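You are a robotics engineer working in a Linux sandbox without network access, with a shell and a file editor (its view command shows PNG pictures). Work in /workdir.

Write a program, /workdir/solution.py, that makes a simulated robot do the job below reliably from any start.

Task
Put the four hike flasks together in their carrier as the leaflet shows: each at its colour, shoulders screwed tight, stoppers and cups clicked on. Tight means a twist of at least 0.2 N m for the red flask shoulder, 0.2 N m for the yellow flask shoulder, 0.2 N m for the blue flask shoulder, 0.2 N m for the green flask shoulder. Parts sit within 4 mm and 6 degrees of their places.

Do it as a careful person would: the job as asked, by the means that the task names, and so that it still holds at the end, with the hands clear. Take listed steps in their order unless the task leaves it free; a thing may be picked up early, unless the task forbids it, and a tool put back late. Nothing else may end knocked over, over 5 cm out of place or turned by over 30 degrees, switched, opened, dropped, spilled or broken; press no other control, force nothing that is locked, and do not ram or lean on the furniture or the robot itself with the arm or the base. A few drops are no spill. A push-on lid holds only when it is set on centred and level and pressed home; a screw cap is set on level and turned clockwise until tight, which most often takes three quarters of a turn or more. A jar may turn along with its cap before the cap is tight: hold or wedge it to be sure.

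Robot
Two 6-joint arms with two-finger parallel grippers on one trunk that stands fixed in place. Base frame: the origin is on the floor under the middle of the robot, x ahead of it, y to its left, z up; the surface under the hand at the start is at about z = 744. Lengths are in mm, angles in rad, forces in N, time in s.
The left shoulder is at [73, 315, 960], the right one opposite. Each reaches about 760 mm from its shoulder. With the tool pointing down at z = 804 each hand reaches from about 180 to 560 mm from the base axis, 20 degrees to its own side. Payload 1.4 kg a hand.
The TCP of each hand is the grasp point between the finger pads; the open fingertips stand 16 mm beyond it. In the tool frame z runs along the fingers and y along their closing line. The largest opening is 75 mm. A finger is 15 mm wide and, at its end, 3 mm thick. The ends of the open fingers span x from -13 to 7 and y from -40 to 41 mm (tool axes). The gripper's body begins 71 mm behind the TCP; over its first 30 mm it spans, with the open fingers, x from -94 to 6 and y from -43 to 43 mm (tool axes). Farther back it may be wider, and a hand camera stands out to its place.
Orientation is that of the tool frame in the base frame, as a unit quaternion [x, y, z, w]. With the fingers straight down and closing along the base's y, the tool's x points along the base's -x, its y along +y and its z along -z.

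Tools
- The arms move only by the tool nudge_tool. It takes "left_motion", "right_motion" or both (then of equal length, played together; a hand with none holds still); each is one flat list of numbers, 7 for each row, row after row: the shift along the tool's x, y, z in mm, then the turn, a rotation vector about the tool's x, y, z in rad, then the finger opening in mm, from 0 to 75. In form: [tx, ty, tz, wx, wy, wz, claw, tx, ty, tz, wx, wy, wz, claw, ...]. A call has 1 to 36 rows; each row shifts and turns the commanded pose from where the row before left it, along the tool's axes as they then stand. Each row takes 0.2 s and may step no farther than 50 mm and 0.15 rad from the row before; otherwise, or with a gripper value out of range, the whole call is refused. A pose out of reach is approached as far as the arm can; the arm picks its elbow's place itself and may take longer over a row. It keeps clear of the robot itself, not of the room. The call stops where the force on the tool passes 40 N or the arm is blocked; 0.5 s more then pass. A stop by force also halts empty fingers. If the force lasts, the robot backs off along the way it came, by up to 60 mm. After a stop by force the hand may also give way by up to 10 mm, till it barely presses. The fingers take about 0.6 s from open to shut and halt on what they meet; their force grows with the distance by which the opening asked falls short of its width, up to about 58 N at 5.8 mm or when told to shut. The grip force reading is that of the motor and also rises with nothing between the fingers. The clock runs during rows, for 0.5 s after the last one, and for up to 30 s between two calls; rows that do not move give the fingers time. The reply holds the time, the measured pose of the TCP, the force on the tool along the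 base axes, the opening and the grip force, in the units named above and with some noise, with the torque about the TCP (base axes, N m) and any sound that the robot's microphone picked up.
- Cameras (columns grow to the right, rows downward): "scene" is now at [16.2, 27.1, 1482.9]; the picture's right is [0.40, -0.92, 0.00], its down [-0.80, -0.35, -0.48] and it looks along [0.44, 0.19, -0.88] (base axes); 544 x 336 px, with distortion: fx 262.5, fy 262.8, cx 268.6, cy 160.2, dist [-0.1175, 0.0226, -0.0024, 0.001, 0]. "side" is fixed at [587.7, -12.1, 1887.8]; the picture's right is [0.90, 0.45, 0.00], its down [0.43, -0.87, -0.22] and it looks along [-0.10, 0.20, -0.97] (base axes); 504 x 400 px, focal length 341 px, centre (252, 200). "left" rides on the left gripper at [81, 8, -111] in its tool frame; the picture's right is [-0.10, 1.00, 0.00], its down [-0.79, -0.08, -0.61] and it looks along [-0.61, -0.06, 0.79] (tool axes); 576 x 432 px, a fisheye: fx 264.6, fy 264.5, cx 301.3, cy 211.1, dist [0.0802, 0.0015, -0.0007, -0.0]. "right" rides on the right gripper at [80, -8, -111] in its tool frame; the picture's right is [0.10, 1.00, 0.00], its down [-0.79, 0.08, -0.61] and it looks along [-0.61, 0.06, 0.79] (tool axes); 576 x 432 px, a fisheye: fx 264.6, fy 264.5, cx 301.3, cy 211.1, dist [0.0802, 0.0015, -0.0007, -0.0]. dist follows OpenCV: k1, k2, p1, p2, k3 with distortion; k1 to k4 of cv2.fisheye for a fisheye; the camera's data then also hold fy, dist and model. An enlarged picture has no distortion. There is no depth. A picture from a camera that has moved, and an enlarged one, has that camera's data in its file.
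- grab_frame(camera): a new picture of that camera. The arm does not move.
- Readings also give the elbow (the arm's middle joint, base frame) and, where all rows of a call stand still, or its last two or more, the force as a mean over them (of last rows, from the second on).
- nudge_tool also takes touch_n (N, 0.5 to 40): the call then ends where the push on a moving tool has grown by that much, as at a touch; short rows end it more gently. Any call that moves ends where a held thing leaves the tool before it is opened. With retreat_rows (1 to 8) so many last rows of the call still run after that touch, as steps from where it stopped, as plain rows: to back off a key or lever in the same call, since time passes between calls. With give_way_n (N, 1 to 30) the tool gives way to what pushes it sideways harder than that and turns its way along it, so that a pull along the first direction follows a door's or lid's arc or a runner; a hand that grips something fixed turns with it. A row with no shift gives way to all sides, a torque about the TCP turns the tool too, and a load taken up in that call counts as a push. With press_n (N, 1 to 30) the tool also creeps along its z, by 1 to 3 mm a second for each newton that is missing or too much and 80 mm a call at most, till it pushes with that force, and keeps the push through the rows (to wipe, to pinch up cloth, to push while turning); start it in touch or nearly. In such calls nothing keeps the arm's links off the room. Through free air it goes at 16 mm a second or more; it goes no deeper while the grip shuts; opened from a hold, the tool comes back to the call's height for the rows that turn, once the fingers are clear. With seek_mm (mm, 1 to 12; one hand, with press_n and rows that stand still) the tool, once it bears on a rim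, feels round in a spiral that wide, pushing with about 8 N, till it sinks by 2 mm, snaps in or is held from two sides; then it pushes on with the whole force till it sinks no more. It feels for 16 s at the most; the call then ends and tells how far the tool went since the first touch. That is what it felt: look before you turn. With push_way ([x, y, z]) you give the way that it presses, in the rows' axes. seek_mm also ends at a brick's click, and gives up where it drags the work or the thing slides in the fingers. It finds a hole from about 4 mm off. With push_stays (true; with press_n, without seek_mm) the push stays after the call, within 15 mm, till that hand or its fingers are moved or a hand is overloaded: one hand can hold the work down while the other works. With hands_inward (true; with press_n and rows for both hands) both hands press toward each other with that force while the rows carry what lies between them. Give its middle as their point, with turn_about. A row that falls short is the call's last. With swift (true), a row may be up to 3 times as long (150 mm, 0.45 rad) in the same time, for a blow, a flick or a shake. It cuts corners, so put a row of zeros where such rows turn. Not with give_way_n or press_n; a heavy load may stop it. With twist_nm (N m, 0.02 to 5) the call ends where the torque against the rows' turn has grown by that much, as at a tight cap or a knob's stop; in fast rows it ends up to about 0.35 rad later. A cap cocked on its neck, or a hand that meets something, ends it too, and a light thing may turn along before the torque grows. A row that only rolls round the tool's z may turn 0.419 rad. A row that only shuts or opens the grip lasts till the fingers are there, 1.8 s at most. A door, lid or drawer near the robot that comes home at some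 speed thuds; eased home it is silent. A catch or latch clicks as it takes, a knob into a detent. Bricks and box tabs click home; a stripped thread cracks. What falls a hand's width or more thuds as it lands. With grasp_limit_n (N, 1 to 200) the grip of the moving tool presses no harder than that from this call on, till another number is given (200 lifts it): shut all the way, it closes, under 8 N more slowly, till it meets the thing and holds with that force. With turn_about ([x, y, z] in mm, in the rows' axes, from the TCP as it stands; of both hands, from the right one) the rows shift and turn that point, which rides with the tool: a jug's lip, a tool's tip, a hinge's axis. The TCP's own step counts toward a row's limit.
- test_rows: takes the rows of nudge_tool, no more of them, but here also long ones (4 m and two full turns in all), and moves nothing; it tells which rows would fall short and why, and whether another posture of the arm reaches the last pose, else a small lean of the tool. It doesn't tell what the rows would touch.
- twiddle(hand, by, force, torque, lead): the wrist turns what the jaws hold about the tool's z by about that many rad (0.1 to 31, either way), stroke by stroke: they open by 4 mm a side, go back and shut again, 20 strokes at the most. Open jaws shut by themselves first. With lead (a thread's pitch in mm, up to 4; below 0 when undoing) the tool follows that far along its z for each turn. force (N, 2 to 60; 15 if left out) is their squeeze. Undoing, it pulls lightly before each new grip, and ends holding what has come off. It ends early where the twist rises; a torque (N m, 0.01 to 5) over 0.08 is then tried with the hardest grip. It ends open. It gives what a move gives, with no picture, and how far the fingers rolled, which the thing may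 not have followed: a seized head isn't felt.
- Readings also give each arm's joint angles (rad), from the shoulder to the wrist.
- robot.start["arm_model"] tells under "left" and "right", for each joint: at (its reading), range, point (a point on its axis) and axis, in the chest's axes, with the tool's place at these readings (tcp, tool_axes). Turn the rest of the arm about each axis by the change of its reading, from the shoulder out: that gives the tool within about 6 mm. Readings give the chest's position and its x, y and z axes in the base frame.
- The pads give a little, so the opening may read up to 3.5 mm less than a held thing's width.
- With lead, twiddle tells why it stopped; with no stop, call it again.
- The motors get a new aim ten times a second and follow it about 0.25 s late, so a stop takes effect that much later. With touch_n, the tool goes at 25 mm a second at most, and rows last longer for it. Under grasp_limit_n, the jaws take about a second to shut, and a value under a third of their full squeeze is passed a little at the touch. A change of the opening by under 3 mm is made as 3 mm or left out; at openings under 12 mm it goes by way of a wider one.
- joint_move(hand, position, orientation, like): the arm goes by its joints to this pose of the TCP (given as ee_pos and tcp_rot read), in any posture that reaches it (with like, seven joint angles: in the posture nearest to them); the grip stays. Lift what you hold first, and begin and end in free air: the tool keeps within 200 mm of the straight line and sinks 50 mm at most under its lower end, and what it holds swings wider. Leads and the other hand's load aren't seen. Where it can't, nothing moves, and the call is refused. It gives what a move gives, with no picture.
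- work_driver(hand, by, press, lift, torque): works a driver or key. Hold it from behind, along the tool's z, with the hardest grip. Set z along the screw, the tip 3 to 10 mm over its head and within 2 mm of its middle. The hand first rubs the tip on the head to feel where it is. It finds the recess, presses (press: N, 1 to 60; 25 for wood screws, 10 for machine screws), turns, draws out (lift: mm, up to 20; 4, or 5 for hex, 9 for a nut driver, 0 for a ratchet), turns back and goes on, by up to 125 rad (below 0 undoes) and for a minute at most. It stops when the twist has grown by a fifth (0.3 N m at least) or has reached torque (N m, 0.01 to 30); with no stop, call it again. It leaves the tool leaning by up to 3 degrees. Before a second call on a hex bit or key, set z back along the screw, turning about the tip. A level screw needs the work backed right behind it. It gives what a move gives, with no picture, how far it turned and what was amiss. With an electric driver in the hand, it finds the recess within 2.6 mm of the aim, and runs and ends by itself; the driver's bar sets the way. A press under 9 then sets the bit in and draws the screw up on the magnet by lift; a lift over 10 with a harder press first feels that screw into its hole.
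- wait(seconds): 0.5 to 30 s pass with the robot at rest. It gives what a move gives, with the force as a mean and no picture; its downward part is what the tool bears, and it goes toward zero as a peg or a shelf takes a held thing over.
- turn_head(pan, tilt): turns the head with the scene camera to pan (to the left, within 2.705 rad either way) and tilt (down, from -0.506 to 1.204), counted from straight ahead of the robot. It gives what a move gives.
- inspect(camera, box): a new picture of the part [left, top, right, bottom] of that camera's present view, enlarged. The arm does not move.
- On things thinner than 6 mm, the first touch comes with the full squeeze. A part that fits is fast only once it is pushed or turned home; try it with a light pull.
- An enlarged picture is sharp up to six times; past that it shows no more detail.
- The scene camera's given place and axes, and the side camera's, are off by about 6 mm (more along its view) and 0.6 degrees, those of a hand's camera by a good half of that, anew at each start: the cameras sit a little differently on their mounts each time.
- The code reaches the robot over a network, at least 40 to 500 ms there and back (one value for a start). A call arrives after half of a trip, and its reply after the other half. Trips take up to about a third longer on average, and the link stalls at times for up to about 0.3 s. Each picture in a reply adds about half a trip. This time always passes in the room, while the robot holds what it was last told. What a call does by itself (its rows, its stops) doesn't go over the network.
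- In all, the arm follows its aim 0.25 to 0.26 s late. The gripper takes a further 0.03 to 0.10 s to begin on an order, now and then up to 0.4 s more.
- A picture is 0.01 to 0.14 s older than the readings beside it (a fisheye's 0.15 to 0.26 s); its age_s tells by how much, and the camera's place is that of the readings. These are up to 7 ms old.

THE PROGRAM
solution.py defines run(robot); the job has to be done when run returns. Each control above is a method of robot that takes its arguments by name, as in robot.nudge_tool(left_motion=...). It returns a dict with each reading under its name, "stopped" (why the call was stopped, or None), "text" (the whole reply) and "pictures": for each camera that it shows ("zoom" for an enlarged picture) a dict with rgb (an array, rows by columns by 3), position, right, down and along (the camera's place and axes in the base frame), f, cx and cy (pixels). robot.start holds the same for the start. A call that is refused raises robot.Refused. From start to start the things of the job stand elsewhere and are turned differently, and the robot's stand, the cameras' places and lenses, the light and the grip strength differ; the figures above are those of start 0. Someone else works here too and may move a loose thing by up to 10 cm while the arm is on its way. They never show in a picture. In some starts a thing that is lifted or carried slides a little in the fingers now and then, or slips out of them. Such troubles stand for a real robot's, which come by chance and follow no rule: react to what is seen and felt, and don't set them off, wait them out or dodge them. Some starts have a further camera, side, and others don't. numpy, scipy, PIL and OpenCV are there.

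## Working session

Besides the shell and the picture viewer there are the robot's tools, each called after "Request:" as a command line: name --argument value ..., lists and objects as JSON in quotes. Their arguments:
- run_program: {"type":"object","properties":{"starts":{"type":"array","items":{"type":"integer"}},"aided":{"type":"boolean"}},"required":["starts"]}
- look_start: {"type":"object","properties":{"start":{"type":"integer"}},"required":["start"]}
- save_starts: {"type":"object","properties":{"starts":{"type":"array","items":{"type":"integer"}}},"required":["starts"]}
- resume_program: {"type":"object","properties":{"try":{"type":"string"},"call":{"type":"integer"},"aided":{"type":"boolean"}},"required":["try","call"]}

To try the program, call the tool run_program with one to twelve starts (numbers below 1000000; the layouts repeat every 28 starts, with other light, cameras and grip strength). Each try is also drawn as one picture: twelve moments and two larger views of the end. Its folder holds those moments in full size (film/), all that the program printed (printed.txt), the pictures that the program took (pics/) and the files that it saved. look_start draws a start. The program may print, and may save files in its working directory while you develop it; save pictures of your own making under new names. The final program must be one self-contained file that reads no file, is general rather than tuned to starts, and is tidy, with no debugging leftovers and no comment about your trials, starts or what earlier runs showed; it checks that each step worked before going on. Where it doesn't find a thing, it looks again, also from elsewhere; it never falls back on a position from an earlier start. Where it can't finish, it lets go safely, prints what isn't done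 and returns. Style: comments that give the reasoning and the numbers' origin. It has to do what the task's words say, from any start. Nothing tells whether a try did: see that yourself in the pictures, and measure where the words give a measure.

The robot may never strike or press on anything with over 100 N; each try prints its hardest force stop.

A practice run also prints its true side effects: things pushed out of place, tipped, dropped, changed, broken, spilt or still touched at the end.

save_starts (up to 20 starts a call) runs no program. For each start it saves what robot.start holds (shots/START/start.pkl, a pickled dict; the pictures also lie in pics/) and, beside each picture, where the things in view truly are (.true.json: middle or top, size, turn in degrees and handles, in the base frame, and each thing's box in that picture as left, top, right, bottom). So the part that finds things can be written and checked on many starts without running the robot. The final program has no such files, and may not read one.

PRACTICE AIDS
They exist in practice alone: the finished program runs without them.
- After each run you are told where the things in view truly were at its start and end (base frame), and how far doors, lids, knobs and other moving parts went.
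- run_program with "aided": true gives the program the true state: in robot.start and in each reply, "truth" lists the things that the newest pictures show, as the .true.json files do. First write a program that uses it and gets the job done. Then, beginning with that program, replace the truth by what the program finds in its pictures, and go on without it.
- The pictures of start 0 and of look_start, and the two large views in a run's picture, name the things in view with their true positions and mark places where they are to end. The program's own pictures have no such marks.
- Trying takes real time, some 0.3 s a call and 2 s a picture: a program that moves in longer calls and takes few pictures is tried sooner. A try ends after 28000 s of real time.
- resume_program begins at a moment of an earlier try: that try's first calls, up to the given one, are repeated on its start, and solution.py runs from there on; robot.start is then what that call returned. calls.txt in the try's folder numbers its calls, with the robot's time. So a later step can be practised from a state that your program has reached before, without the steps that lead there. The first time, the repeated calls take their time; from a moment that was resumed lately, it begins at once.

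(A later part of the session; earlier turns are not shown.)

```bash
cd /workdir && cat src/e_arm.py src/f_plan.py
```

```text
# ---------------------------------------------------------------------------- moving an arm

# Measured on the arms: each joint is a spring toward its aim, and dry friction leaves it short
# of that aim by an angle that hardly depends on anything but the way it came.
STIFFNESS = np.array([80, 80, 80, 10, 10, 10]) * 1e3   # N mm per rad
FRICTION = np.array([5.3, 17, 19, 18, 11.5, 11.3]) * 1e-3
SHAKE = FRICTION * (1, 1, -1, 1, 1, 1)  # with these signs all joints slide, but the TCP hardly moves
ROW_SHIFT, ROW_TURN, ROWS_PER_CALL = 47.0, 0.14, 36     # just within what nudge_tool takes
OPEN = 75.0
PAD = np.array([-1.0, 0.0, 9.0])  # where parts are held: at any tilt the fingers end 8 mm lower


class Mishap(Exception):
    """A step did not work out. It can be tried again after a new look."""


def step_between(pose, goal):
    """The shift and turn from one pose to another, in the axes of the first."""
    step = inverse(pose) @ goal
    return np.r_[step[:3, 3], rotation_vector(step[:3, :3])]


def in_rows(step):
    return max(np.linalg.norm(step[:3]) / ROW_SHIFT, np.linalg.norm(step[3:]) / ROW_TURN)


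class Arm:
    """Steers one arm by its joints, making up for their friction and softness."""

    def __init__(self, rig, hand):
        self.rig, self.hand, self.side = rig, hand, hand.side
        self.aim, self.opening, self.parked = None, OPEN, False
        self.sag = np.zeros(6)  # how far the joints hang from their aim, friction apart

    def stuck(self, reason):
        self.aim, self.sag = None, np.zeros(6)
        self.hand.snags.append(self.hand.pose())
        return Mishap(f"the {self.side} arm {reason}")

    def anchor(self):
        """Rows count from the robot's aim, which it does not tell: so give it a known one."""
        self.aim = np.clip(self.hand.q + self.sag, JOINT_MIN, JOINT_MAX)
        pose = forward(self.side, self.aim)[0]
        self.rig.call("joint_move", hand=self.side, position=pose[:3, 3].tolist(),
                      orientation=Rotation.from_matrix(pose[:3, :3]).as_quat().tolist())

    def play(self, aims, **options):
        """Send the joints through these aims, a row for each unless that is too far."""
        if self.aim is None:
            self.anchor()
        rows, waiting = [], list(np.clip(aims, JOINT_MIN, JOINT_MAX))
        while waiting:
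            step = step_between(forward(self.side, self.aim)[0], forward(self.side, waiting[0])[0])
            if in_rows(step) > 1:
                waiting.insert(0, self.aim + (waiting[0] - self.aim) / np.ceil(in_rows(step)))
            else:
                rows.append([*step, self.opening])
                self.aim = waiting.pop(0)
        for first in range(0, len(rows), ROWS_PER_CALL):
            options[self.side + "_motion"] = np.ravel(rows[first:first + ROWS_PER_CALL]).tolist()
            reply = self.rig.call("nudge_tool", **options)
            if reply["stopped"]:
                raise self.stuck(reply["stopped"])
            if "would meet" in reply["text"]:
                raise self.stuck("would meet the robot")

    def timed(self, path, speed):
        """Rows along a path of joint angles, easing in and out. Speed is a share of the most."""
        poses = [forward(self.side, q)[0] for q in path]
        run = np.cumsum([0] + [in_rows(step_between(*pair)) + 1e-9
                               for pair in zip(poses, poses[1:])])
        count = int(run[-1] * np.pi / 2 / speed) + 2
        at = run[-1] * (1 - np.cos(np.linspace(0, np.pi, count + 1))) / 2
        return np.array([np.interp(at, run, angles) for angles in np.transpose(path)]).T

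    def joints_for(self, pose):
        q, room = self.hand.joints_for(pose)
        if room < -0.03:
            raise Mishap(f"the {self.side} arm does not reach {pose[:3, 3].round()}")
        return q

    def lead(self, q, force):
        """How far the aim must lead the joints for the pads to push straight down."""
        truly = q + self.hand.error()
        pads = carry(forward(self.side, truly)[0], PAD)
        return self.sag - force * jacobian(self.side, truly, pads)[2] / STIFFNESS

    def follow(self, path, speed=0.9, force=0):
        """Move along the path, aiming ahead of each joint by its friction."""
        rows = self.timed([self.hand.q, *path], speed)
        ways = np.clip(np.diff(rows, axis=0) / 2e-4, -1, 1)
        aims = [q + self.lead(q, force) + way * FRICTION for q, way in zip(rows[1:], ways)]
        self.play(aims if force else aims + aims[-1:] * 2)

    def line(self, goal, speed=0.3):
        start = self.hand.pose()
        step = step_between(start, goal)
        self.follow([self.joints_for(start @ frame(rotation(part[3:]), part[:3]))
                     for part in np.linspace(step / 6, step, 6)], speed)

    def shake(self, goal, rows=0, strength=1.9):
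        """Shift the aim to the goal in so many rows while shaking the joints loose. The shaking
        then dies away, which leaves them where springs and load balance, as if without friction."""
        start = self.hand.q + self.sag if self.aim is None else self.aim
        aims = [*np.linspace(start, goal, rows + 1)[1:], *[goal] * 12]
        sizes = [strength] * rows + list(np.linspace(strength, 0.6, 12))
        self.play([aim + size * SHAKE * (-1) ** ((i - rows) // 2 % 2)
                   for i, (aim, size) in enumerate(zip(aims, sizes))] + [goal] * 2)

    def settle(self, pose, sideways, height):
        """Come to rest at the pose, within these tolerances if that can be done."""
        q = self.joints_for(pose)
        for share in (0.9, 0.7, 0.5, 0.5, 0.5, 0.5):
            self.shake(q + self.sag)
            self.sag = np.clip(self.sag + share * (q - self.hand.q), -2 * FRICTION, 2 * FRICTION)
            if self.is_at(pose, sideways, height):
                return
        if not self.is_at(pose, sideways + 2.5, height + 2.5):
            raise self.stuck(f"does not get to {pose[:3, 3].round()}")

    def is_at(self, pose, sideways, height):
        miss = pose[:3, 3] - self.hand.pose()[:3, 3]
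        return np.linalg.norm(miss[:2]) < sideways and abs(miss[2]) < height

    def push(self, force, strength=1.0):
        """Push straight down from where the hand is."""
        self.shake(self.hand.q + self.lead(self.hand.q, force), 2, strength)

    def relax(self):
        """Take all push and twist off, so that the hand does not jump when it lets go."""
        rest = self.hand.q + self.sag
        self.play(np.linspace(rest if self.aim is None else self.aim, rest, 4)[[1, 2, 3, 3]])

    def fingers(self, opening):
        self.opening = opening
        self.play([self.hand.q + self.sag if self.aim is None else self.aim] * 4)

    def back_out(self):
        """Open a little and draw straight up; by plain rows if the arm cannot be steered here."""
        self.opening = min(self.hand.width + 20, OPEN) if self.opening == 0 else self.opening
        try:
            self.fingers(self.opening)
            self.line(shifted(self.hand.pose(), 40 * UP))
        except Mishap:
            rows = [[*rise * self.hand.pose()[2, :3], 0, 0, 0, self.opening]
                    for rise in [0] * 4 + [8] * 5]
            self.aim = None
            self.rig.call("nudge_tool", **{self.side + "_motion": np.ravel(rows).tolist()})


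class Rig:
    """The robot, with the world kept up to date on all that it reads."""

    def __init__(self, robot):
        self.robot, self.world, self.heard = robot, World(), ""
        self.arms = [Arm(self, self.world.hands[side]) for side in ("right", "left")]
        self.take(robot.start)

    def take(self, reply):
        self.reply = reply
        for side, hand in self.world.hands.items():
            turn = Rotation.from_quat(reply[side + "_tcp_rot"]).as_matrix()
            # The pose is read more finely than the joint angles, so they are taken from it.
            hand.read(backward(side, frame(turn, reply[side + "_ee_pos"]))[0],
                      reply[side + "_width"])

    def call(self, control, **arguments):
        try:
            reply = getattr(self.robot, control)(**arguments)
        except self.robot.Refused as refusal:
            for arm in self.arms:
                arm.aim = None
            raise Mishap(f"the robot refused {control}: {refusal}") from refusal
        self.heard += "".join(line for line in reply["text"].splitlines() if "heard" in line)
        if "left_ee_pos" in reply:
            self.take(reply)
        return reply

    def go(self, arm, goal):
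        path = Room(arm.hand, max(arm.opening, arm.hand.width)).route(arm.hand.q, goal)
        arm.aim, arm.parked = None, False  # over many rows the aim drifts, so anchor it anew
        arm.follow(path)
        if not arm.is_at(arm.hand.pose_at(goal), 20, 30):
            raise arm.stuck("fell short of its goal")

    def park(self, arm):
        if not arm.parked:
            self.go(arm, PARKED[arm.side])
            arm.parked = True

    def travel(self, arm, pose):
        """Bring a hand to a pose in free air. The other arm makes way first."""
        for other in self.arms:
            if other is not arm:
                self.park(other)
        self.go(arm, arm.joints_for(pose))


# ---------------------------------------------------------------------------- planning

# The leaflet's steps. The pads hold a part at the height grip, give or take the leeway; a fallen
# one may also be taken at the spare heights. Its foot meets the flask at the height mouth, comes
# to rest at rest and ends at seat, all counted from the floor of the well. At about this tilt
# the hand sees both the part and its seat.
Step = namedtuple("Step", "grip leeway spare mouth rest seat tilt")
STEPS = {
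    "case": Step(98, 6, (25, 62), 33, 0, 0, 0.5),
    "liner": Step(137, 3, (25, 65, 105), 125.5, 5, 5, 0.5),
    "shoulder": Step(14.5, 2, (7,), 151, 119, 113, 0.3),
    "stopper": Step(27.5, 2, (20,), 154, 139, 137, 0.4),
    "cup": Step(30, 5, (14,), 169, 132, 130, 0.4),
}
HOVER = 10.0     # a part is lined up this far over the mouth,
ARRIVE = 35.0    # after it was carried to this height over it
HEADINGS = np.radians(np.arange(-180, 180, 10))
SPINS = np.array([frame(about(2, heading)) for heading in HEADINGS])
HOPELESS = 30.0  # the cost from which a move is not tried


def opening_for(part):
    return min(2 * part.shape.radius + 24, OPEN)


def grip_at(height, tilt):
    """The tool's pose in the axes of the part that it holds."""
    return tool_pose(height * UP, 0, tilt) @ frame(place=-PAD)


def pinched(tool, place):
    """The point of a part's axis that is between the pads, in the part's axes."""
    return carry(inverse(place) @ tool, PAD) * UP


def holding(place, grip, like):
    """The tool's pose for this grip on a round part at this place, heading like another pose."""
    heading = bearing(place[:3, :3].T @ like[:3, 1]) - bearing(grip[:3, 1])
    return place @ frame(about(2, heading)) @ grip


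def extent(shape, way):
    """How far a round shape reaches from its origin in this direction of its own axes."""
    return np.max(shape.profile @ (np.linalg.norm(way[:2]), way[2]))


def stance(shape, heading, lean):
    """A round shape's pose on the table, with its middle over the origin."""
    turn = about(2, heading) @ about(1, lean)
    return frame(turn, [*(-turn @ shape.middle)[:2], extent(shape, -turn[2])])


def stands(place):
    return place[2, 2] > 0.97


def backed_off(tool, shape, place):
    """The tool drawn off the part, as nearly upward as its pads can slide, and a little back."""
    way = unit(UP - tool[2, 1] * tool[:3, 1])
    clear = (place[:3, 3] - carry(tool, PAD)) @ way + extent(shape, way @ place[:3, :3]) + 30
    return shifted(tool, (clear + 25 * tool[:3, 2] @ way) * way - 25 * tool[:3, 2])


def hand_balls(opening):
    """Balls (x, y, z, radius) in tool axes that cover fingers, body, motor and camera."""
    balls = [(x, sign * (opening + thick) / 2, z, thick / 2) for sign in (-1, 1)
             for z, back, thick in ((14, -7, 4), (4, -15, 5.5), (-10, -24, 6.5), (-24, -38, 11),
                                    (-40, -64, 18), (-56, -93, 24))
             for x in np.linspace(back + thick / 2, 7 - thick / 2, 3 - back // 40)]
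    balls += box((-78, -44, -10), (-28, 0, 28), [-84], [19])
    return np.array(balls + [(-44, 0, -115, 31), (-44, 0, -145, 31), (15, 0, -120, 16),
                             (48, 0, -124, 16), (83, 0, -120, 23)])


class Room:
    """What an arm has to keep clear of, as things stand now."""

    def __init__(self, hand, opening, but=()):
        world, self.hand, self.balls = hand.world, hand, hand_balls(opening)
        self.tips = np.array(box((-7, 7), (-opening / 2 - 3, opening / 2 + 3), [16]))
        self.floor, self.solids = world.table.pose()[2, 3], []
        for thing in world.known():
            if thing.parent is hand:
                skin = np.vstack([circle(thing.shape.radius, z, np.arange(0, 6.2, 0.63))[0]
                                  for z in np.linspace(0, thing.shape.height, 5)])
                skin = carry(inverse(hand.pose()) @ thing.pose(), skin)
                self.balls = np.vstack([self.balls, np.pad(skin, ((0, 0), (0, 1)))])
            elif thing not in but:
                self.solids.append((thing.shape, inverse(thing.pose())))
        self.radii = np.r_[self.balls[:, 3], 36, 42, 45, 42, 42]

    def gaps(self, postures):
        """For each posture, the arm's distance from each solid, the table and the plate."""
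        centres = []
        for q in postures:
            tool, axes, (*_, elbow, fourth, wrist, _) = forward(self.hand.side,
                                                                q + self.hand.error())
            centres.append(np.vstack([carry(tool, self.balls[:, :3]), wrist, wrist - 63 * axes[4],
                                      np.linspace(fourth, elbow, 5)[:3]]))
        centres = np.array(centres) + self.hand.shift()
        gaps = [shape.distance(carry(back, centres)) for shape, back in self.solids]
        # Fingertips may come close to the table, as the soft arm makes a touch harmless.
        gaps.append(centres[..., 2] - self.floor + 6 * (self.radii < 4))
        # The robot keeps off its plate by its readings, which are up to 15 mm off at the camera.
        gaps.append(PLATE.distance(centres) - 15)
        return np.min(gaps - self.radii, axis=2).T

    def lift(self, tool):
        """How far a hand that leans has to be raised for its lower finger to clear the table."""
        return max(self.floor + 1 - carry(tool, self.tips)[:, 2].min(), 0)

    def costs(self, shape, place, grip, rise):
        """How bad each heading is for taking or leaving a part at a place, by way of this rise:
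        for being near things, the joints' limits or a snag, and for a twisted or leaning hand."""
        costs, postures = np.full(len(HEADINGS), np.inf), []
        for i, tool in enumerate(place @ SPINS @ grip):
            if tool[2, 2] > 0 or abs(tool[2, 1]) > 0.8 or self.lift(tool) > 7:
                continue
            tool = shifted(tool, self.lift(tool) * UP)
            q, room = self.hand.joints_for(tool)
            if room > 0:
                others, rooms = zip(self.hand.joints_for(shifted(tool, rise * UP)),
                                    self.hand.joints_for(backed_off(tool, shape, place)))
                if min(rooms) > 0:
                    costs[i] = (0.12 / (min(room, *rooms) + 0.02) + q[4] ** 2 + 0.15 * q[5] ** 2
                                + 12 * tool[2, 1] ** 2)
                    costs[i] += 3 * sum(in_rows(step_between(tool, snag)) < 2
                                        for snag in self.hand.snags)
                    postures += [q, *others]
        if postures:
            gaps = self.gaps(postures).reshape(len(postures) // 3, 3, -1).min(axis=1)
            costs[costs < np.inf] += nearness(gaps)
        return np.where(costs < HOPELESS, costs, np.inf)

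    def route(self, start, goal):
        """A short and clear path of joint angles: up and in, across, out and down."""
        def corners(q):
            pose, plane = self.hand.pose_at(q), about(2, q[0])
            return np.clip([self.hand.joints_for(shifted(pose, plane @ (-back, 0, up)))[0]
                            for up in (0, 50, 110, 190) for back in (0, 70, 160)],
                           JOINT_MIN + 0.03, JOINT_MAX - 0.03)

        def length(a, b):
            return np.linalg.norm((a - b) * (1, 1, 0.8, 0.5, 0.4, 0.3))

        def leg(a, b):
            return np.linspace(a, b, int(length(a, b) / 0.05) + 2)

        def ends(q):
            return [(c, length(q, c), self.gaps(leg(q, c)).min(axis=0)) for c in corners(q)]

        def cost(way, gaps):
            return 0.8 * way + nearness(gaps - 10)  # a moving arm strays by some 10 mm

        choices = [(a, b, out + length(a, b) + down, np.minimum(first, last))
                   for (a, out, first), (b, down, last) in box(ends(start), ends(goal))]
        best, path = np.inf, None
        for a, b, way, gaps in sorted(choices, key=lambda choice: cost(*choice[2:])):
            if cost(way, gaps) > best - 0.05:
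                break
            total = cost(way, np.minimum(gaps, self.gaps(leg(a, b)).min(axis=0)))
            if total < best:
                best, path = total, [*leg(start, a), *leg(a, b), *leg(b, goal)]
        if best > cost(0, self.gaps([start, goal]).min(axis=0)) + HOPELESS:
            raise Mishap(f"the {self.hand.side} arm has no clear way")
        return path


def nearness(gaps):
    """A cost for gaps under 50 mm: 1 for one of 10 mm, and hopeless at a touch."""
    return np.linalg.norm(12 / np.clip(gaps, 0.3, 50) - 12 / 50 + np.maximum(-gaps, 0), axis=-1)


def best_stroke(costs):
    """The cost and the two end headings of the best span for screwing stroke by stroke."""
    spans = [(costs[i:j + 1].max() + 2.5 / (HEADINGS[j] - HEADINGS[i]), HEADINGS[j], HEADINGS[i])
             for i in range(len(costs)) for j in range(i + 2, min(i + 14, len(costs)))]
    return min(spans)


# The arm takes the part with this grip and about this pose of the tool, and brings it to the
# place: its seat, or else a spot on the table from which it can be taken better.
Move = namedtuple("Move", "cost arm part grip tool place final", defaults=[None] * 6)


class Planner:
    """Chooses arm, grip and way for a part. The same tilt of the hand has to do at both ends of
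    a move, but as all parts are round, the headings are free."""

    def __init__(self, arms, part, flask):
        self.arms, self.part, self.flask, self.step = arms, part, flask, STEPS[part.kind]
        self.goals = [(flask.place(self.step.seat), 0)]  # places, with the cost from there on
        self.known_costs = {}

    def leaving(self, arm, grip, place, final):
        """The cost of leaving the part at the place, and the tool's pose for it."""
        room = Room(arm.hand, opening_for(self.part), [self.part, *self.flask.parts * final])
        costs = room.costs(self.part.shape, place, grip,
                           ARRIVE + final * (self.step.mouth - self.step.seat))
        cost, heading = costs.min(), HEADINGS[costs.argmin()]
        if final and self.part.kind == "shoulder":
            cost, *ends = best_stroke(costs)
            heading = np.mean(ends)
        cost += final * 15 * (np.arctan2(grip[0, 2], -grip[2, 2]) - self.step.tilt) ** 2
        return cost, place @ frame(about(2, heading)) @ grip

    def takings(self, place):
        """The ways to take the part from this place, best first, as moves without a goal."""
        step, shape, moves = self.step, self.part.shape, []
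        grips = (box([step.grip], np.arange(0.1, 1.45, 0.1)) if stands(place)
                 else box([step.grip, *step.spare], np.arange(-3.1, 3.15, 0.15)))
        for arm in self.arms:
            room = Room(arm.hand, opening_for(self.part), [self.part])
            for height, tilt in grips:
                grip = grip_at(height, tilt)
                if min(shape.distance(carry(grip, room.balls[:, :3])) - room.balls[:, 3]) > 4:
                    costs = room.costs(shape, place, grip, ARRIVE)
                    tool = place @ SPINS[costs.argmin()] @ grip
                    cost = costs.min() + 3 * (np.arccos(-tool[2, 2]) - step.tilt) ** 2
                    moves.append(Move(cost, arm, self.part, grip, tool, final=height == step.grip))
        return sorted([move for move in moves if move.cost < np.inf], key=lambda move: move.cost)

    def best_move(self, takings):
        """The best of these takings, each with the best of the goals."""
        best = Move(np.inf)
        for (i, (place, onward)), move in box(enumerate(self.goals), takings):
            if move.cost + onward < best.cost and (move.final or i):
                key = i, move.arm, move.grip.tobytes()
                if key not in self.known_costs:
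                    self.known_costs[key] = self.leaving(move.arm, move.grip, place, i == 0)[0]
                cost = move.cost + self.known_costs[key] + onward
                if cost < best.cost:
                    best = move._replace(cost=cost, place=place, final=i == 0)
        return best

    def next_move(self, standing=(), lying=()):
        """The best first move. If the seat is hard to get to at once, the part may first stand at
        one of these places, and before that lie at one. Each stop costs 3 in itself."""
        takings = self.takings(self.part.pose())
        best = self.best_move(takings)
        for places, least in ((standing, 6), (lying, 14)):
            if takings and best.cost > takings[0].cost + least:
                self.goals += [(place, self.best_move(self.takings(place)).cost + 3)
                               for place in places]
                best = self.best_move(takings)
        return best
```

```bash
cd /workdir && cat src/g_sight.py; cat dev/hooks.py dev/build.sh dev/mis.sh dev/par.sh dev/p2.py dev/p1.py dev/load.py dev/ed.py
```

```text
# ---------------------------------------------------------------------------- looking

# Postures in which the arms are high, and out of the head's view and of each other's way.
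PARKED = {"left": np.array([1.9, 0.15, 1.45, 1.0, 0, 0]),
          "right": np.array([-0.6, 0, 1.6, 1.2, 0, 0])}
# Poses (place, heading, tilt) from which the hand cameras overlook the table. All joints differ
# among them, which tells the joints' errors apart.
LOOKOUTS = {
    "right": [((400, -50, 1020), 1.2, 0.6), ((300, 50, 990), 0.1, 0.45),
              ((350, -20, 980), 0.9, 0.2), ((330, -250, 1000), 0.2, 0.6)],
    "left": [((330, 400, 990), -0.5, 0.45), ((330, 60, 1000), 0.3, 0.5),
             ((360, 250, 980), 0, 0.15), ((400, 300, 1040), 0.1, 0.7),
             ((280, 560, 990), 0.7, 0.4)],
}
HEAD_PANS = (0.35, -0.15, 0.8)  # from the first, the head sees all that the arms can reach


def shows(matches, thing):
    """Whether the thing, or one that rides on it, is seen in its place."""
    return any(match.good and other.rides_on(thing) for other, match in matches.items())


class Sight:
    """Keeps the world in step with what the cameras see."""

    def __init__(self, rig):
        self.rig, self.world = rig, rig.world
        self.calibrated = set()  # the cameras whose pose has been found
        self.doubted = set()     # the things that a hand did not find in their place

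    def picture(self, camera, part=None):
        reply = (self.rig.call("inspect", camera=camera, box=[int(edge) for edge in part])
                 if part is not None else self.rig.call("grab_frame", camera=camera))
        return next(iter(reply["pictures"].values()))

    def review(self, picture, camera):
        """Fit all known things to the picture, those first that tell most about the camera."""
        world, matches = self.world, {}
        eye = camera.pose()[:3, 3]
        for thing in sorted(world.known(), key=lambda thing: (
                thing is not world.carrier, thing is world.leaflet,
                np.linalg.norm(thing.middle() - eye) / thing.shape.reach)):
            matches[thing] = match = world.match(picture, camera, thing)
            if match.good:
                match.accept()
                self.calibrated.add(camera)
            elif camera not in self.calibrated:
                break
        return matches

    def look(self, arm):
        """Look through a hand's camera. Gives the picture and each thing's match with it."""
        hand, picture = arm.hand, Picture(self.picture(arm.side))
        if not hand.camera.parent:
            mount = inverse(forward(arm.side, hand.q)[0]) @ picture.pose_read
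            hand.camera.attach(hand, hand.pose() @ mount, HAND_MOUNT)
        for thing in self.world.known():
            if thing.parent in (self.world.table, self.world.carrier):
                thing.loosen(0.15)
        return picture, self.review(picture, hand.camera)

    def tour(self, arm):
        """Look from each of an arm's lookouts."""
        for place, heading, tilt in LOOKOUTS[arm.side]:
            self.rig.travel(arm, tool_pose(place, heading, tilt))
            picture, _ = self.look(arm)
            fingers = self.world.match(picture, arm.hand.camera, arm.hand.gripper)
            if fingers.good and arm.opening == OPEN:
                fingers.accept()
            yield picture

    def overview(self, pan):
        """The head's view of the table, from 3 x 3 enlargements: a stopper is 10 px wide in one."""
        for arm in self.rig.arms:
            self.rig.park(arm)
        self.rig.call("turn_head", pan=pan, tilt=1.0)
        size = np.tile(self.rig.robot.start["pictures"]["scene"]["rgb"].shape[1::-1], 2)
        picture = Picture(stitch([
            self.picture("scene", np.clip((i, j, i + 1, j + 1) * size / 3 + (-2, -2, 2, 2), 0, size))
            for i, j in box(range(3), range(3))]))
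        self.world.head.attach(None, picture.pose_read, HEAD_MOUNT)
        self.calibrated.add(self.world.head)
        while self.doubted:
            self.doubted.pop().parent = None
        for thing, match in self.review(picture, self.world.head).items():
            moved = match.visible and not match.good if thing is self.world.carrier else match.gone
            if moved and thing.parent is self.world.table:
                thing.parent = None
        return picture

    def search(self, picture, camera, things, cells, fallen=False):
        """Search the cells for these things, standing upright or, if fallen, in any way."""
        for _, like in itertools.groupby(things, key=str):
            like = list(like)
            if like[0].kind in STEPS:
                leans = [(0, 0)] + fallen * [(0, np.pi), *box(HEADINGS[::2], [np.pi / 2])]
                stances = [stance(like[0].shape, *lean) for lean in leans]
            else:  # the carrier may be turned any way; the leaflet faces the robot
                turns = np.arange(0, 2 * np.pi, 0.06) if like[0].kind == "carrier" \
                    else np.arange(-0.5, 0.5, 0.025)
                stances = [frame(about(2, turn)) for turn in turns]
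            self.world.search(picture, camera, like, stances, cells)

    def lost(self):
        return [thing for thing in (self.world.carrier, *self.world.parts) if not thing.parent]

    def search_all(self, picture, camera, fallen):
        world = self.world
        # The search takes long for a thing that may be turned, so begin in the likeliest area.
        for cells in (cells_around(WORK_MIDDLE, 200), cells_around(WORK_MIDDLE, 1000)):
            if not world.carrier.parent:
                self.search(picture, camera, [world.carrier], cells)
        if world.carrier.parent:
            if not world.leaflet.parent:
                behind = world.carrier.middle() + (200, 0, 0)
                self.search(picture, camera, [world.leaflet], cells_around(behind, 150))
            self.search(picture, camera, sorted(self.lost(), key=lambda part: -part.shape.height),
                        cells_around(WORK_MIDDLE, 1000), fallen)

    def views(self):
        """Ever more views of the table, with their cameras."""
        yield self.overview(HEAD_PANS[0]), self.world.head
        for arm in self.rig.arms if self.world.carrier.parent else ():
            for picture in self.tour(arm):
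                if arm.hand.camera in self.calibrated:
                    yield picture, arm.hand.camera
        for pan in HEAD_PANS[1:]:
            yield self.overview(pan), self.world.head

    def find_lost(self, fallen, seats=()):
        """Look for all things whose place is not known, from one view after the other: on the
        table, and in the flasks that they may have fallen into."""
        for picture, camera in self.views():
            for part, flask in seats:
                if not part.parent and not any(map(flask.has_in_mouth, self.world.parts)):
                    flask.centre(part, STEPS[part.kind].rest, 2)
                    match = self.world.match(picture, camera, part)
                    part.parent = part.parent if match.score > 0.6 else None
            self.search_all(picture, camera, fallen)
            if not self.lost():
                return

    def confirm_carrier(self, arm):
        """Make sure that the carrier is where it should be. A hand that is tilted far out does
        not see what is below it; then it draws back to look, high over all things."""
        carrier, here, base = self.world.carrier, arm.hand.q, ARM_BASE[arm.side]
        if not shows(self.look(arm)[1], carrier):
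            heading = bearing(carrier.middle() - base)
            self.rig.travel(arm, tool_pose(base + about(2, heading) @ (320, 0, 100), heading, 0.4))
            self.confirm(arm, carrier)
            self.rig.go(arm, here)

    def confirm(self, arm, thing):
        """Make sure that the thing is where the hand is about to work on it."""
        world, before = self.world, thing.middle()
        thing.loosen(3)
        picture, matches = self.look(arm)
        there = shows(matches, thing)
        for other, match in matches.items():
            if other.parent is world.table and other is not world.leaflet and (
                    match.gone or (other is thing and not there)):
                # Someone may have moved it, by up to 100 mm. If it is not found, the arms
                # still keep clear of its old place.
                old = other.pose()
                self.search(picture, arm.hand.camera, [other], cells_around(other.middle(), 110),
                            not stands(old))
                if not other.parent:
                    other.put(world.table, old, FIXED)
                    self.doubted.add(other)
                elif other is thing:
                    there = True
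        if not there or np.linalg.norm(thing.middle() - before) > 12:
            raise Mishap(f"the {thing} is no longer where it was")




# ===== dev hooks
import pickle,time,builtins,os
np.set_printoptions(precision=1,suppress=True,linewidth=200)
_F=open('log.txt','w'); _S=dict(job=None,truth=None,n=0,pic=0,mishaps=0,t0=time.time(),last={}); _SNAP=[]
def _log(*a):
    r=_S['job'].rig.reply if _S['job'] else {'t':0}
    builtins.print('%d/%.0f'%(_S['n'],r['t']),*a,file=_F,flush=True)
def print(*a):
    _log(*a)
    if str(a[0]).startswith('Mishap'):
        _S['mishaps']+=1
        if _S['mishaps']>MAXMIS: raise SystemError('too many mishaps')
def _true(th):
    c=[t for t in _S['truth'] or [] if t['name'].endswith(th.kind) and (th.colour not in COLOURS or t['name'].startswith(th.colour))]
    if not c: return None
    t=min(c,key=lambda t:np.linalg.norm(t['centre']-th.middle()))
    return t if th.kind!='stopper' or np.linalg.norm(t['centre']-th.middle())<25 else None
def _err(th):
    t=_true(th)
    return '%s est%s %s tilt %.1f'%(th,th.middle().round(),'err%s'%(th.middle()-t['centre']) if t else '',np.degrees(np.arccos(min(1,th.pose()[2,2]))))+('/%s'%t['tilt'] if t else '')
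def _wrap(cls,name,before=None,after=None):
    f=getattr(cls,name)
    def g(*a,**k):
        if before: before(*a,**k)
        r=f(*a,**k)
        if after: after(r,*a,**k)
        return r
    setattr(cls,name,g)
def _call(r,rig,control,**k):
    _S['n']+=1
    if r.get('truth'):
        _S['truth']=r['truth']; busy=_S.get('part')
        for i,t in enumerate(r['truth']):
            key=(i,t['name']); o=_S['last'].get(key)
            if o is not None and np.linalg.norm(np.subtract(o,t['centre']))>4 and not (busy and t['name'].endswith(busy.kind) and (busy.colour=='grey' or t['name'].startswith(busy.colour)) and isinstance(busy.parent,Hand)): _log('  TRUE MOVE',key,o,'->',t['centre'],t['tilt'])
            _S['last'][key]=t['centre']
    x=[l for l in r['text'].split('\n') if l and not l.startswith(tuple(a+b for a in('left_','right_') for b in('ee_pos','tcp_rot','wrist_force','torque','width','grip_force','joint','elbow'))+('chest','head','t:','left joints','right joints','left_mean','right_mean'))]
    if x and control not in('grab_frame','inspect','wait') and not all('mean' in l or 'so far' in l for l in x): _log('  TEXT',control,x,*([r[a+'_wrist_force'] for a in('left','right')] if r.get('stopped') else []))
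_wrap(Rig,'call',after=_call)
_wrap(Job,'__init__',after=lambda r,j,*a:_S.update(job=j))
def _review(M,sight,pic,cam):
    im=pic.rgb[...,::-1].copy(); w=sight.world
    for th,m in M.items():
        o=m.outline
        if m.visible and len(o.pixels):
            for u,v in o.pixels: im[int(round(v)),int(round(u))]=(255,255,255) if m.good else (0,255,255)
            cv2.putText(im,'%.0f'%(100*m.score),tuple(o.pixels.mean(0).astype(int)),0,.35,(255,255,0),1)
    cv2.putText(im,str(_S['n']),(4,14),0,.5,(255,255,255),1); cv2.imwrite('v%04d.jpg'%_S['n'],im,[1,90])
    _SNAP.append(dict(n=_S['n'],cam=cam.pose(),data={k:v for k,v in pic.data.items() if k!='rgb'},table=w.table.pose()[2,3],things=[(t.pose(),type(t.parent).__name__) for t in [w.carrier,w.leaflet]+w.parts],hands={s:(h.q,h.error(),h.shift(),h.width) for s,h in w.hands.items()},truth=_S['truth'],side=cam.parent and cam.parent.side))
    _log('  look %d/%d'%(sum(m.good for m in M.values()),sum(m.visible for m in M.values())),*['%s:%.2f%s'%(t,m.score,'GONE'*int(m.gone)) for t,m in M.items() if m.gone or isinstance(t.parent,Hand)],*[_err(t) for t in M if t is _S.get('part')])
_wrap(Sight,'review',after=_review)
def _move(j,m,f): _S['part']=m.part; _S['flask']=f; _log('MOVE',m.part,'->',f.colour if m.final else m.place[:3,3],m.arm.side,'tilt %.1f cost %.1f'%(np.arccos(-m.tool[2,2]),m.cost),'real %.0f'%(time.time()-_S['t0']))
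def _rel(part,f):
    t=_true(part); c=_true(f.carrier)
    if not t or not c: return ''
    w=np.array(c['centre'])-20*UP+about(2,np.radians(c['yaw']))@WELLS[f.colour]
    if f.parts: w[:2]=_true(f.parts[0])['centre'][:2]
    return 'TRUE rel well %s tilt %s'%(np.array(t['centre'])-part.shape.middle-w,t['tilt'])
_wrap(Job,'carry_out',before=_move,after=lambda r,j,m,f:_log('DONE',m.part,_rel(m.part,f) if m.final else _err(m.part)))
_wrap(Job,'close_on',after=lambda r,j,a,p:_log('  closed',a.hand.width,'pad in part',carry(inverse(p.pose())@a.hand.pose(),PAD),_err(p)))
_wrap(Job,'line_up',after=lambda r,j,a,p,*k:_log('  lined',p.kind,_rel(p,_S['flask'])))
_wrap(Job,'insert',after=lambda r,j,a,p,f:_log('  inserted',np.round(f.miss(p),1),_rel(p,f)))
_wrap(Arm,'settle',before=lambda *a:_S.update(n0=_S['n']),after=lambda r,a,p,*k:_log('  settle x%d'%(_S['n']-_S['n0']),a.hand.pose()[:3,3]-p[:3,3],(a.sag*1e3).round()))
_wrap(Arm,'push',after=lambda r,a,f,*k,**kk:k or _log('  push',f,np.round(_S['flask'].miss(_S['part']),1),_rel(_S['part'],_S['flask'])))
def _tw(r,j,a,*k):
    j.sight.picture(a.side); T={t['name']:t for t in _S['truth']}; c=_S['flask'].colour
    if c+' flask shoulder' in T:
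        x,y,z=T[c+' flask shoulder'],T[c+' flask case'],T['flask carrier']; _log('   rel',(x['yaw']-y['yaw'])%360,'case',y['yaw'],y['tilt'],'carrier',z['centre'],z['yaw'],z['tilt'],j.rig.reply[a.side+'_wrist_force'],j.rig.reply[a.side+'_torque'])
def _acc(m):
    if isinstance(m.thing.parent,Hand) and m.thing.kind!='gripper' and m.spread[3:,3:].trace()>.008: _log('  SLID',m.thing,np.round(m.moved[:3],1),np.degrees(m.moved[3:]),round(m.score,2))
_wrap(Match,'accept',before=_acc)
def only(*cs): _wrap(Job,'__init__',after=lambda r,j,*a:setattr(j,'flasks',[f for f in j.flasks if f.colour in cs]))
def _bodies(j):
    w=j.world; return [w.table,w.head,w.carrier,w.leaflet]+w.parts+[b for h in w.hands.values() for b in(h,h.camera,h.gripper)]
def _save(j,*a):
    B=_bodies(j); ix=lambda b:B.index(b) if b else None
    pickle.dump(dict(n=_S['n'],x=j.world.state,P=j.world.covariance,B=[(ix(b.parent),b.local,b.pivot) for b in B],F=[[ix(p) for p in f.parts] for f in j.flasks],A=[(a.aim,a.opening,a.parked,a.sag) for a in j.rig.arms],C=[ix(c) for c in j.sight.calibrated],E=j.table_edges),open('state%04d.pkl'%_S['n'],'wb'))
def _load(j):
    d=pickle.load(open(RESUME,'rb')); B=_bodies(j); j.world.state,j.world.covariance=d['x'],d['P']; _S['n']=d['n']
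    for b,(p,l,v) in zip(B,d['B']): b.parent,b.local,b.pivot=(None if p is None else B[p]),l,v
    for f,p in zip(j.flasks,d['F']): f.parts=[B[i] for i in p]
    for a,v in zip(j.rig.arms,d['A']): a.aim,a.opening,a.parked,a.sag=v
    j.sight.calibrated={B[i] for i in d['C']}; j.table_edges=d['E']
_wrap(Job,'choose',before=_save)
RESUME=None; _survey=Job.survey
Job.survey=lambda j,e:_load(j) if RESUME else _survey(j,e)
_run=run
def run(robot):
    try: _run(robot)
    except SystemError as e: builtins.print(e)
    finally:
        pickle.dump(_SNAP,open('snap.pkl','wb')); j=_S['job']
        builtins.print([len(f.parts) for f in j.flasks],'mishaps',_S['mishaps'],'real %.0f'%(time.time()-_S['t0']))
#!/bin/bash
# build.sh N : dev build that aborts after N mishaps;  build.sh final
cd /workdir; cat src/*.py > solution.py
if [ "$1" != final ]; then cat dev/hooks.py >> solution.py; echo "MAXMIS=$1" >> solution.py; echo "$2" >> solution.py; fi
python -m py_compile solution.py && wc -l solution.py; rm -rf __pycache__
#!/bin/bash
for d in /workdir/runs/$1_start*; do echo "== ${d##*start} $(tail -n1 $d/printed.txt)"; grep -E "Mishap|SLID${2}" $d/log.txt | sed 's/Mishap: //; s/; the commanded.*//' | cut -c1-150 | awk '{k=$0; sub(/^[^ ]* /,"",k); if(k==p){c++}else{if(c)print "   x" c; c=0; print}; p=k} END{if(c)print "   x" c}'; done
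#!/bin/bash
# run a script on the 12 data starts in two processes
python $1 1 2 4 5 6 7 > /tmp/a.txt 2>&1 &
python $1 8 9 10 11 12 13 > /tmp/b.txt 2>&1
wait; cat /tmp/a.txt /tmp/b.txt
# offline: drop parts at random on their way, and plan the rescue
exec(open('dev/load.py').read())
class R:
    Refused=KeyError
KINDS=os.environ.get('KINDS','case').split(',')
for s in map(int,sys.argv[1:]):
    R.start=pickle.load(open(f'shots/{s}/start.pkl','rb')); job=Job(R); w=job.world; z,P=pickle.load(open(f'dev/l{s}.pkl','rb'))
    w.table.attach(None,frame(place=z*UP),FIXED); rnd=np.random.default_rng(s)
    for t,p in zip([w.carrier,w.leaflet]+w.parts,P): t.put(w.table,p,FIXED)
    job.table_edges=ConvexHull([t.pose()[:2,3] for t in w.known()]).equations; out=[]; t0=time.time()
    def trial(m,flask):
        p=m.part; old=p.pose()
        while True:
            xy=old[:2,3]+rnd.uniform(0,1)*(m.place[:2,3]-old[:2,3])+rnd.normal(size=2)*80; hd=rnd.uniform(-np.pi,np.pi); lean=np.pi/2 if p.kind in('case','liner') or rnd.random()<.6 else np.pi
            pose=shifted(stance(p.shape,hd,lean),[*xy,z])
            if w.room(carry(pose,np.outer(np.linspace(10,p.shape.height-10,5),UP)),p).min()>p.shape.radius and (job.table_edges@[*xy,1]).max()<30: break
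        p.put(w.table,pose,FIXED); b=min(ARM_BASE.values(),key=lambda b:np.linalg.norm(b[:2]-xy)); o=[]; t1=time.time()
        try:
            for _ in range(6):
                mv,_f=job.choose([(p,flask)]); o.append('%s%s%.0f'%('' if mv.final else '*' if stands(mv.place) else '_',mv.arm.side[0],mv.cost)); p.put(w.table,mv.place,FIXED)
                if mv.final: break
            else: o.append('LOOP')
        except Mishap: o.append('FAIL')
        out.append('%s%s(%.0f,%.0f d%.0f a%.0f room%.0f) %s %.0fs'%(p.kind[:2],'^'*(lean>2),*xy,np.linalg.norm(b[:2]-xy),(np.degrees(hd-bearing(xy-b[:2]))+180)%360-180,w.room(carry(pose,np.outer(np.linspace(10,p.shape.height-10,5),UP)),p).min()-p.shape.radius,''.join(o),time.time()-t1) if 'FAIL' in o or 'LOOP' in o else ''.join(o)+'/%.0fs'%(time.time()-t1))
    def carry_out(m,flask):
        if m.final and m.part.kind in KINDS: trial(m,flask)
        m.part.put(w.table,m.place,FIXED)
        if m.final: flask.parts.append(m.part)
    job.carry_out=carry_out; job.recover=lambda *a:None
    for k in list(STEPS)[:max(map(list(STEPS).index,KINDS))+1]:
        for _ in range(4): job.fit_one(k,0)
    print(s,' | '.join(out),flush=True)
# offline planning over the perceived layouts
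exec(open('dev/load.py').read())
class R:
    Refused=KeyError
for s in map(int,sys.argv[1:]):
    R.start=pickle.load(open(f'shots/{s}/start.pkl','rb')); job=Job(R); w=job.world; z,P=pickle.load(open(f'dev/l{s}.pkl','rb'))
    w.table.attach(None,frame(place=z*UP),FIXED)
    for t,p in zip([w.carrier,w.leaflet]+w.parts,P): t.put(w.table,p,FIXED)
    job.table_edges=ConvexHull([t.pose()[:2,3] for t in w.known()]).equations; out=[]; t0=time.time()
    def carry_out(m,flask):
        out.append('%s%s%.1f:%.0f'%('' if m.final else '*',m.arm.side[0],np.arccos(-m.tool[2,2]),m.cost))
        m.part.put(w.table,m.place,FIXED)
        if m.final: flask.parts.append(m.part)
        assert len(out)<60,out
    job.carry_out=carry_out; job.recover=lambda *a:None
    for k in STEPS:
        out.append('|')
        for _ in range(4): job.fit_one(k,0)
    print(s,'%.0fs'%(time.time()-t0),*out)
import glob,pickle,time,sys,os
os.environ.setdefault('OMP_NUM_THREADS','1'); os.environ.setdefault('OPENBLAS_NUM_THREADS','1')
for _f in sorted(glob.glob('/workdir/src/*.py')): exec(compile(open(_f).read(),_f,'exec'))
np.set_printoptions(precision=2,suppress=True,linewidth=170); cv2.setNumThreads(1)
def paint(pic,outs,s=1,labels=None):
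    im=cv2.resize(pic.rgb[...,::-1],None,fx=s,fy=s,interpolation=cv2.INTER_CUBIC)
    for k,o in enumerate(outs):
        for u,v in (o.pixels+.5)*s-.5: cv2.circle(im,(int(round(u)),int(round(v))),1,(255,0,255),-1)
        if labels and len(o.pixels): cv2.putText(im,labels[k],tuple((o.pixels.mean(0)*s).astype(int)),0,.45,(255,255,0),1)
    return im
def grid(ims,n):
    h=max(i.shape[0] for i in ims); w=max(i.shape[1] for i in ims); ims=[np.pad(i,((0,h-i.shape[0]),(0,w-i.shape[1]),(0,0))) for i in ims]
    while len(ims)%n: ims.append(0*ims[0])
    return np.vstack([np.hstack(ims[i:i+n]) for i in range(0,len(ims),n)])
def true_of(T,th):
    c=[t for t in T if t['name'].endswith(th.kind) and (th.colour not in COLOURS or t['name'].startswith(th.colour))]
    return min(c,key=lambda t:np.linalg.norm(t['centre']-th.middle())) if c else None
def replay(run,n):
    """world, picture and camera of the look at call n"""
    from PIL import Image
    W=World(); TH=[W.carrier,W.leaflet]+W.parts
    S=[s for s in pickle.load(open(run+'/snap.pkl','rb')) if s['side']]
    P=sorted([p for p in glob.glob(run+'/pics/*.png') if ('left' in p or 'right' in p) and not os.path.basename(p).startswith('000')],key=lambda p:(int(os.path.basename(p).split('_')[0]),p))
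    s,p=next((s,p) for s,p in zip(S,P[-len(S):]) if s['n']==n)
    for side,(q,e,sh,w) in s['hands'].items():
        h=W.hands[side]; h.q=q; h.width=w; W.state[h.entries]=np.r_[e,np.zeros(6),sh]
    W.covariance*=1e-4; W.table.attach(None,frame(place=s['table']*UP),FIXED); h=W.hands[s['side']]
    for th,(pose,par) in zip(TH,s['things']):
        if par!='NoneType': th.put({'Hand':h,'Thing':W.carrier}.get(par,W.table),pose,np.r_[1,1,.3,.003,.003,.003])
    h.camera.attach(h,s['cam'],FIXED)
    return W,Picture(dict(s['data'],rgb=np.array(Image.open(p).convert('RGB')))),h.camera,s
import glob
def sub(a,b,n=1):
    hit=[f for f in sorted(glob.glob('/workdir/src/*.py')) if a in open(f).read()]
    assert len(hit)==1,(len(hit),a[:80]); s=open(hit[0]).read(); assert n==0 or s.count(a)==n,(s.count(a),a[:80]); open(hit[0],'w').write(s.replace(a,b))
def between(a,z,b):
    """replace from the start of a up to (not including) z"""
    hit=[f for f in sorted(glob.glob('/workdir/src/*.py')) if a in open(f).read()]
    assert len(hit)==1,(len(hit),a[:80]); s=open(hit[0]).read(); assert s.count(a)==1,a; i=s.index(a); j=s.index(z,i+len(a)) if z else len(s); open(hit[0],'w').write(s[:i]+b+s[j:])
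```

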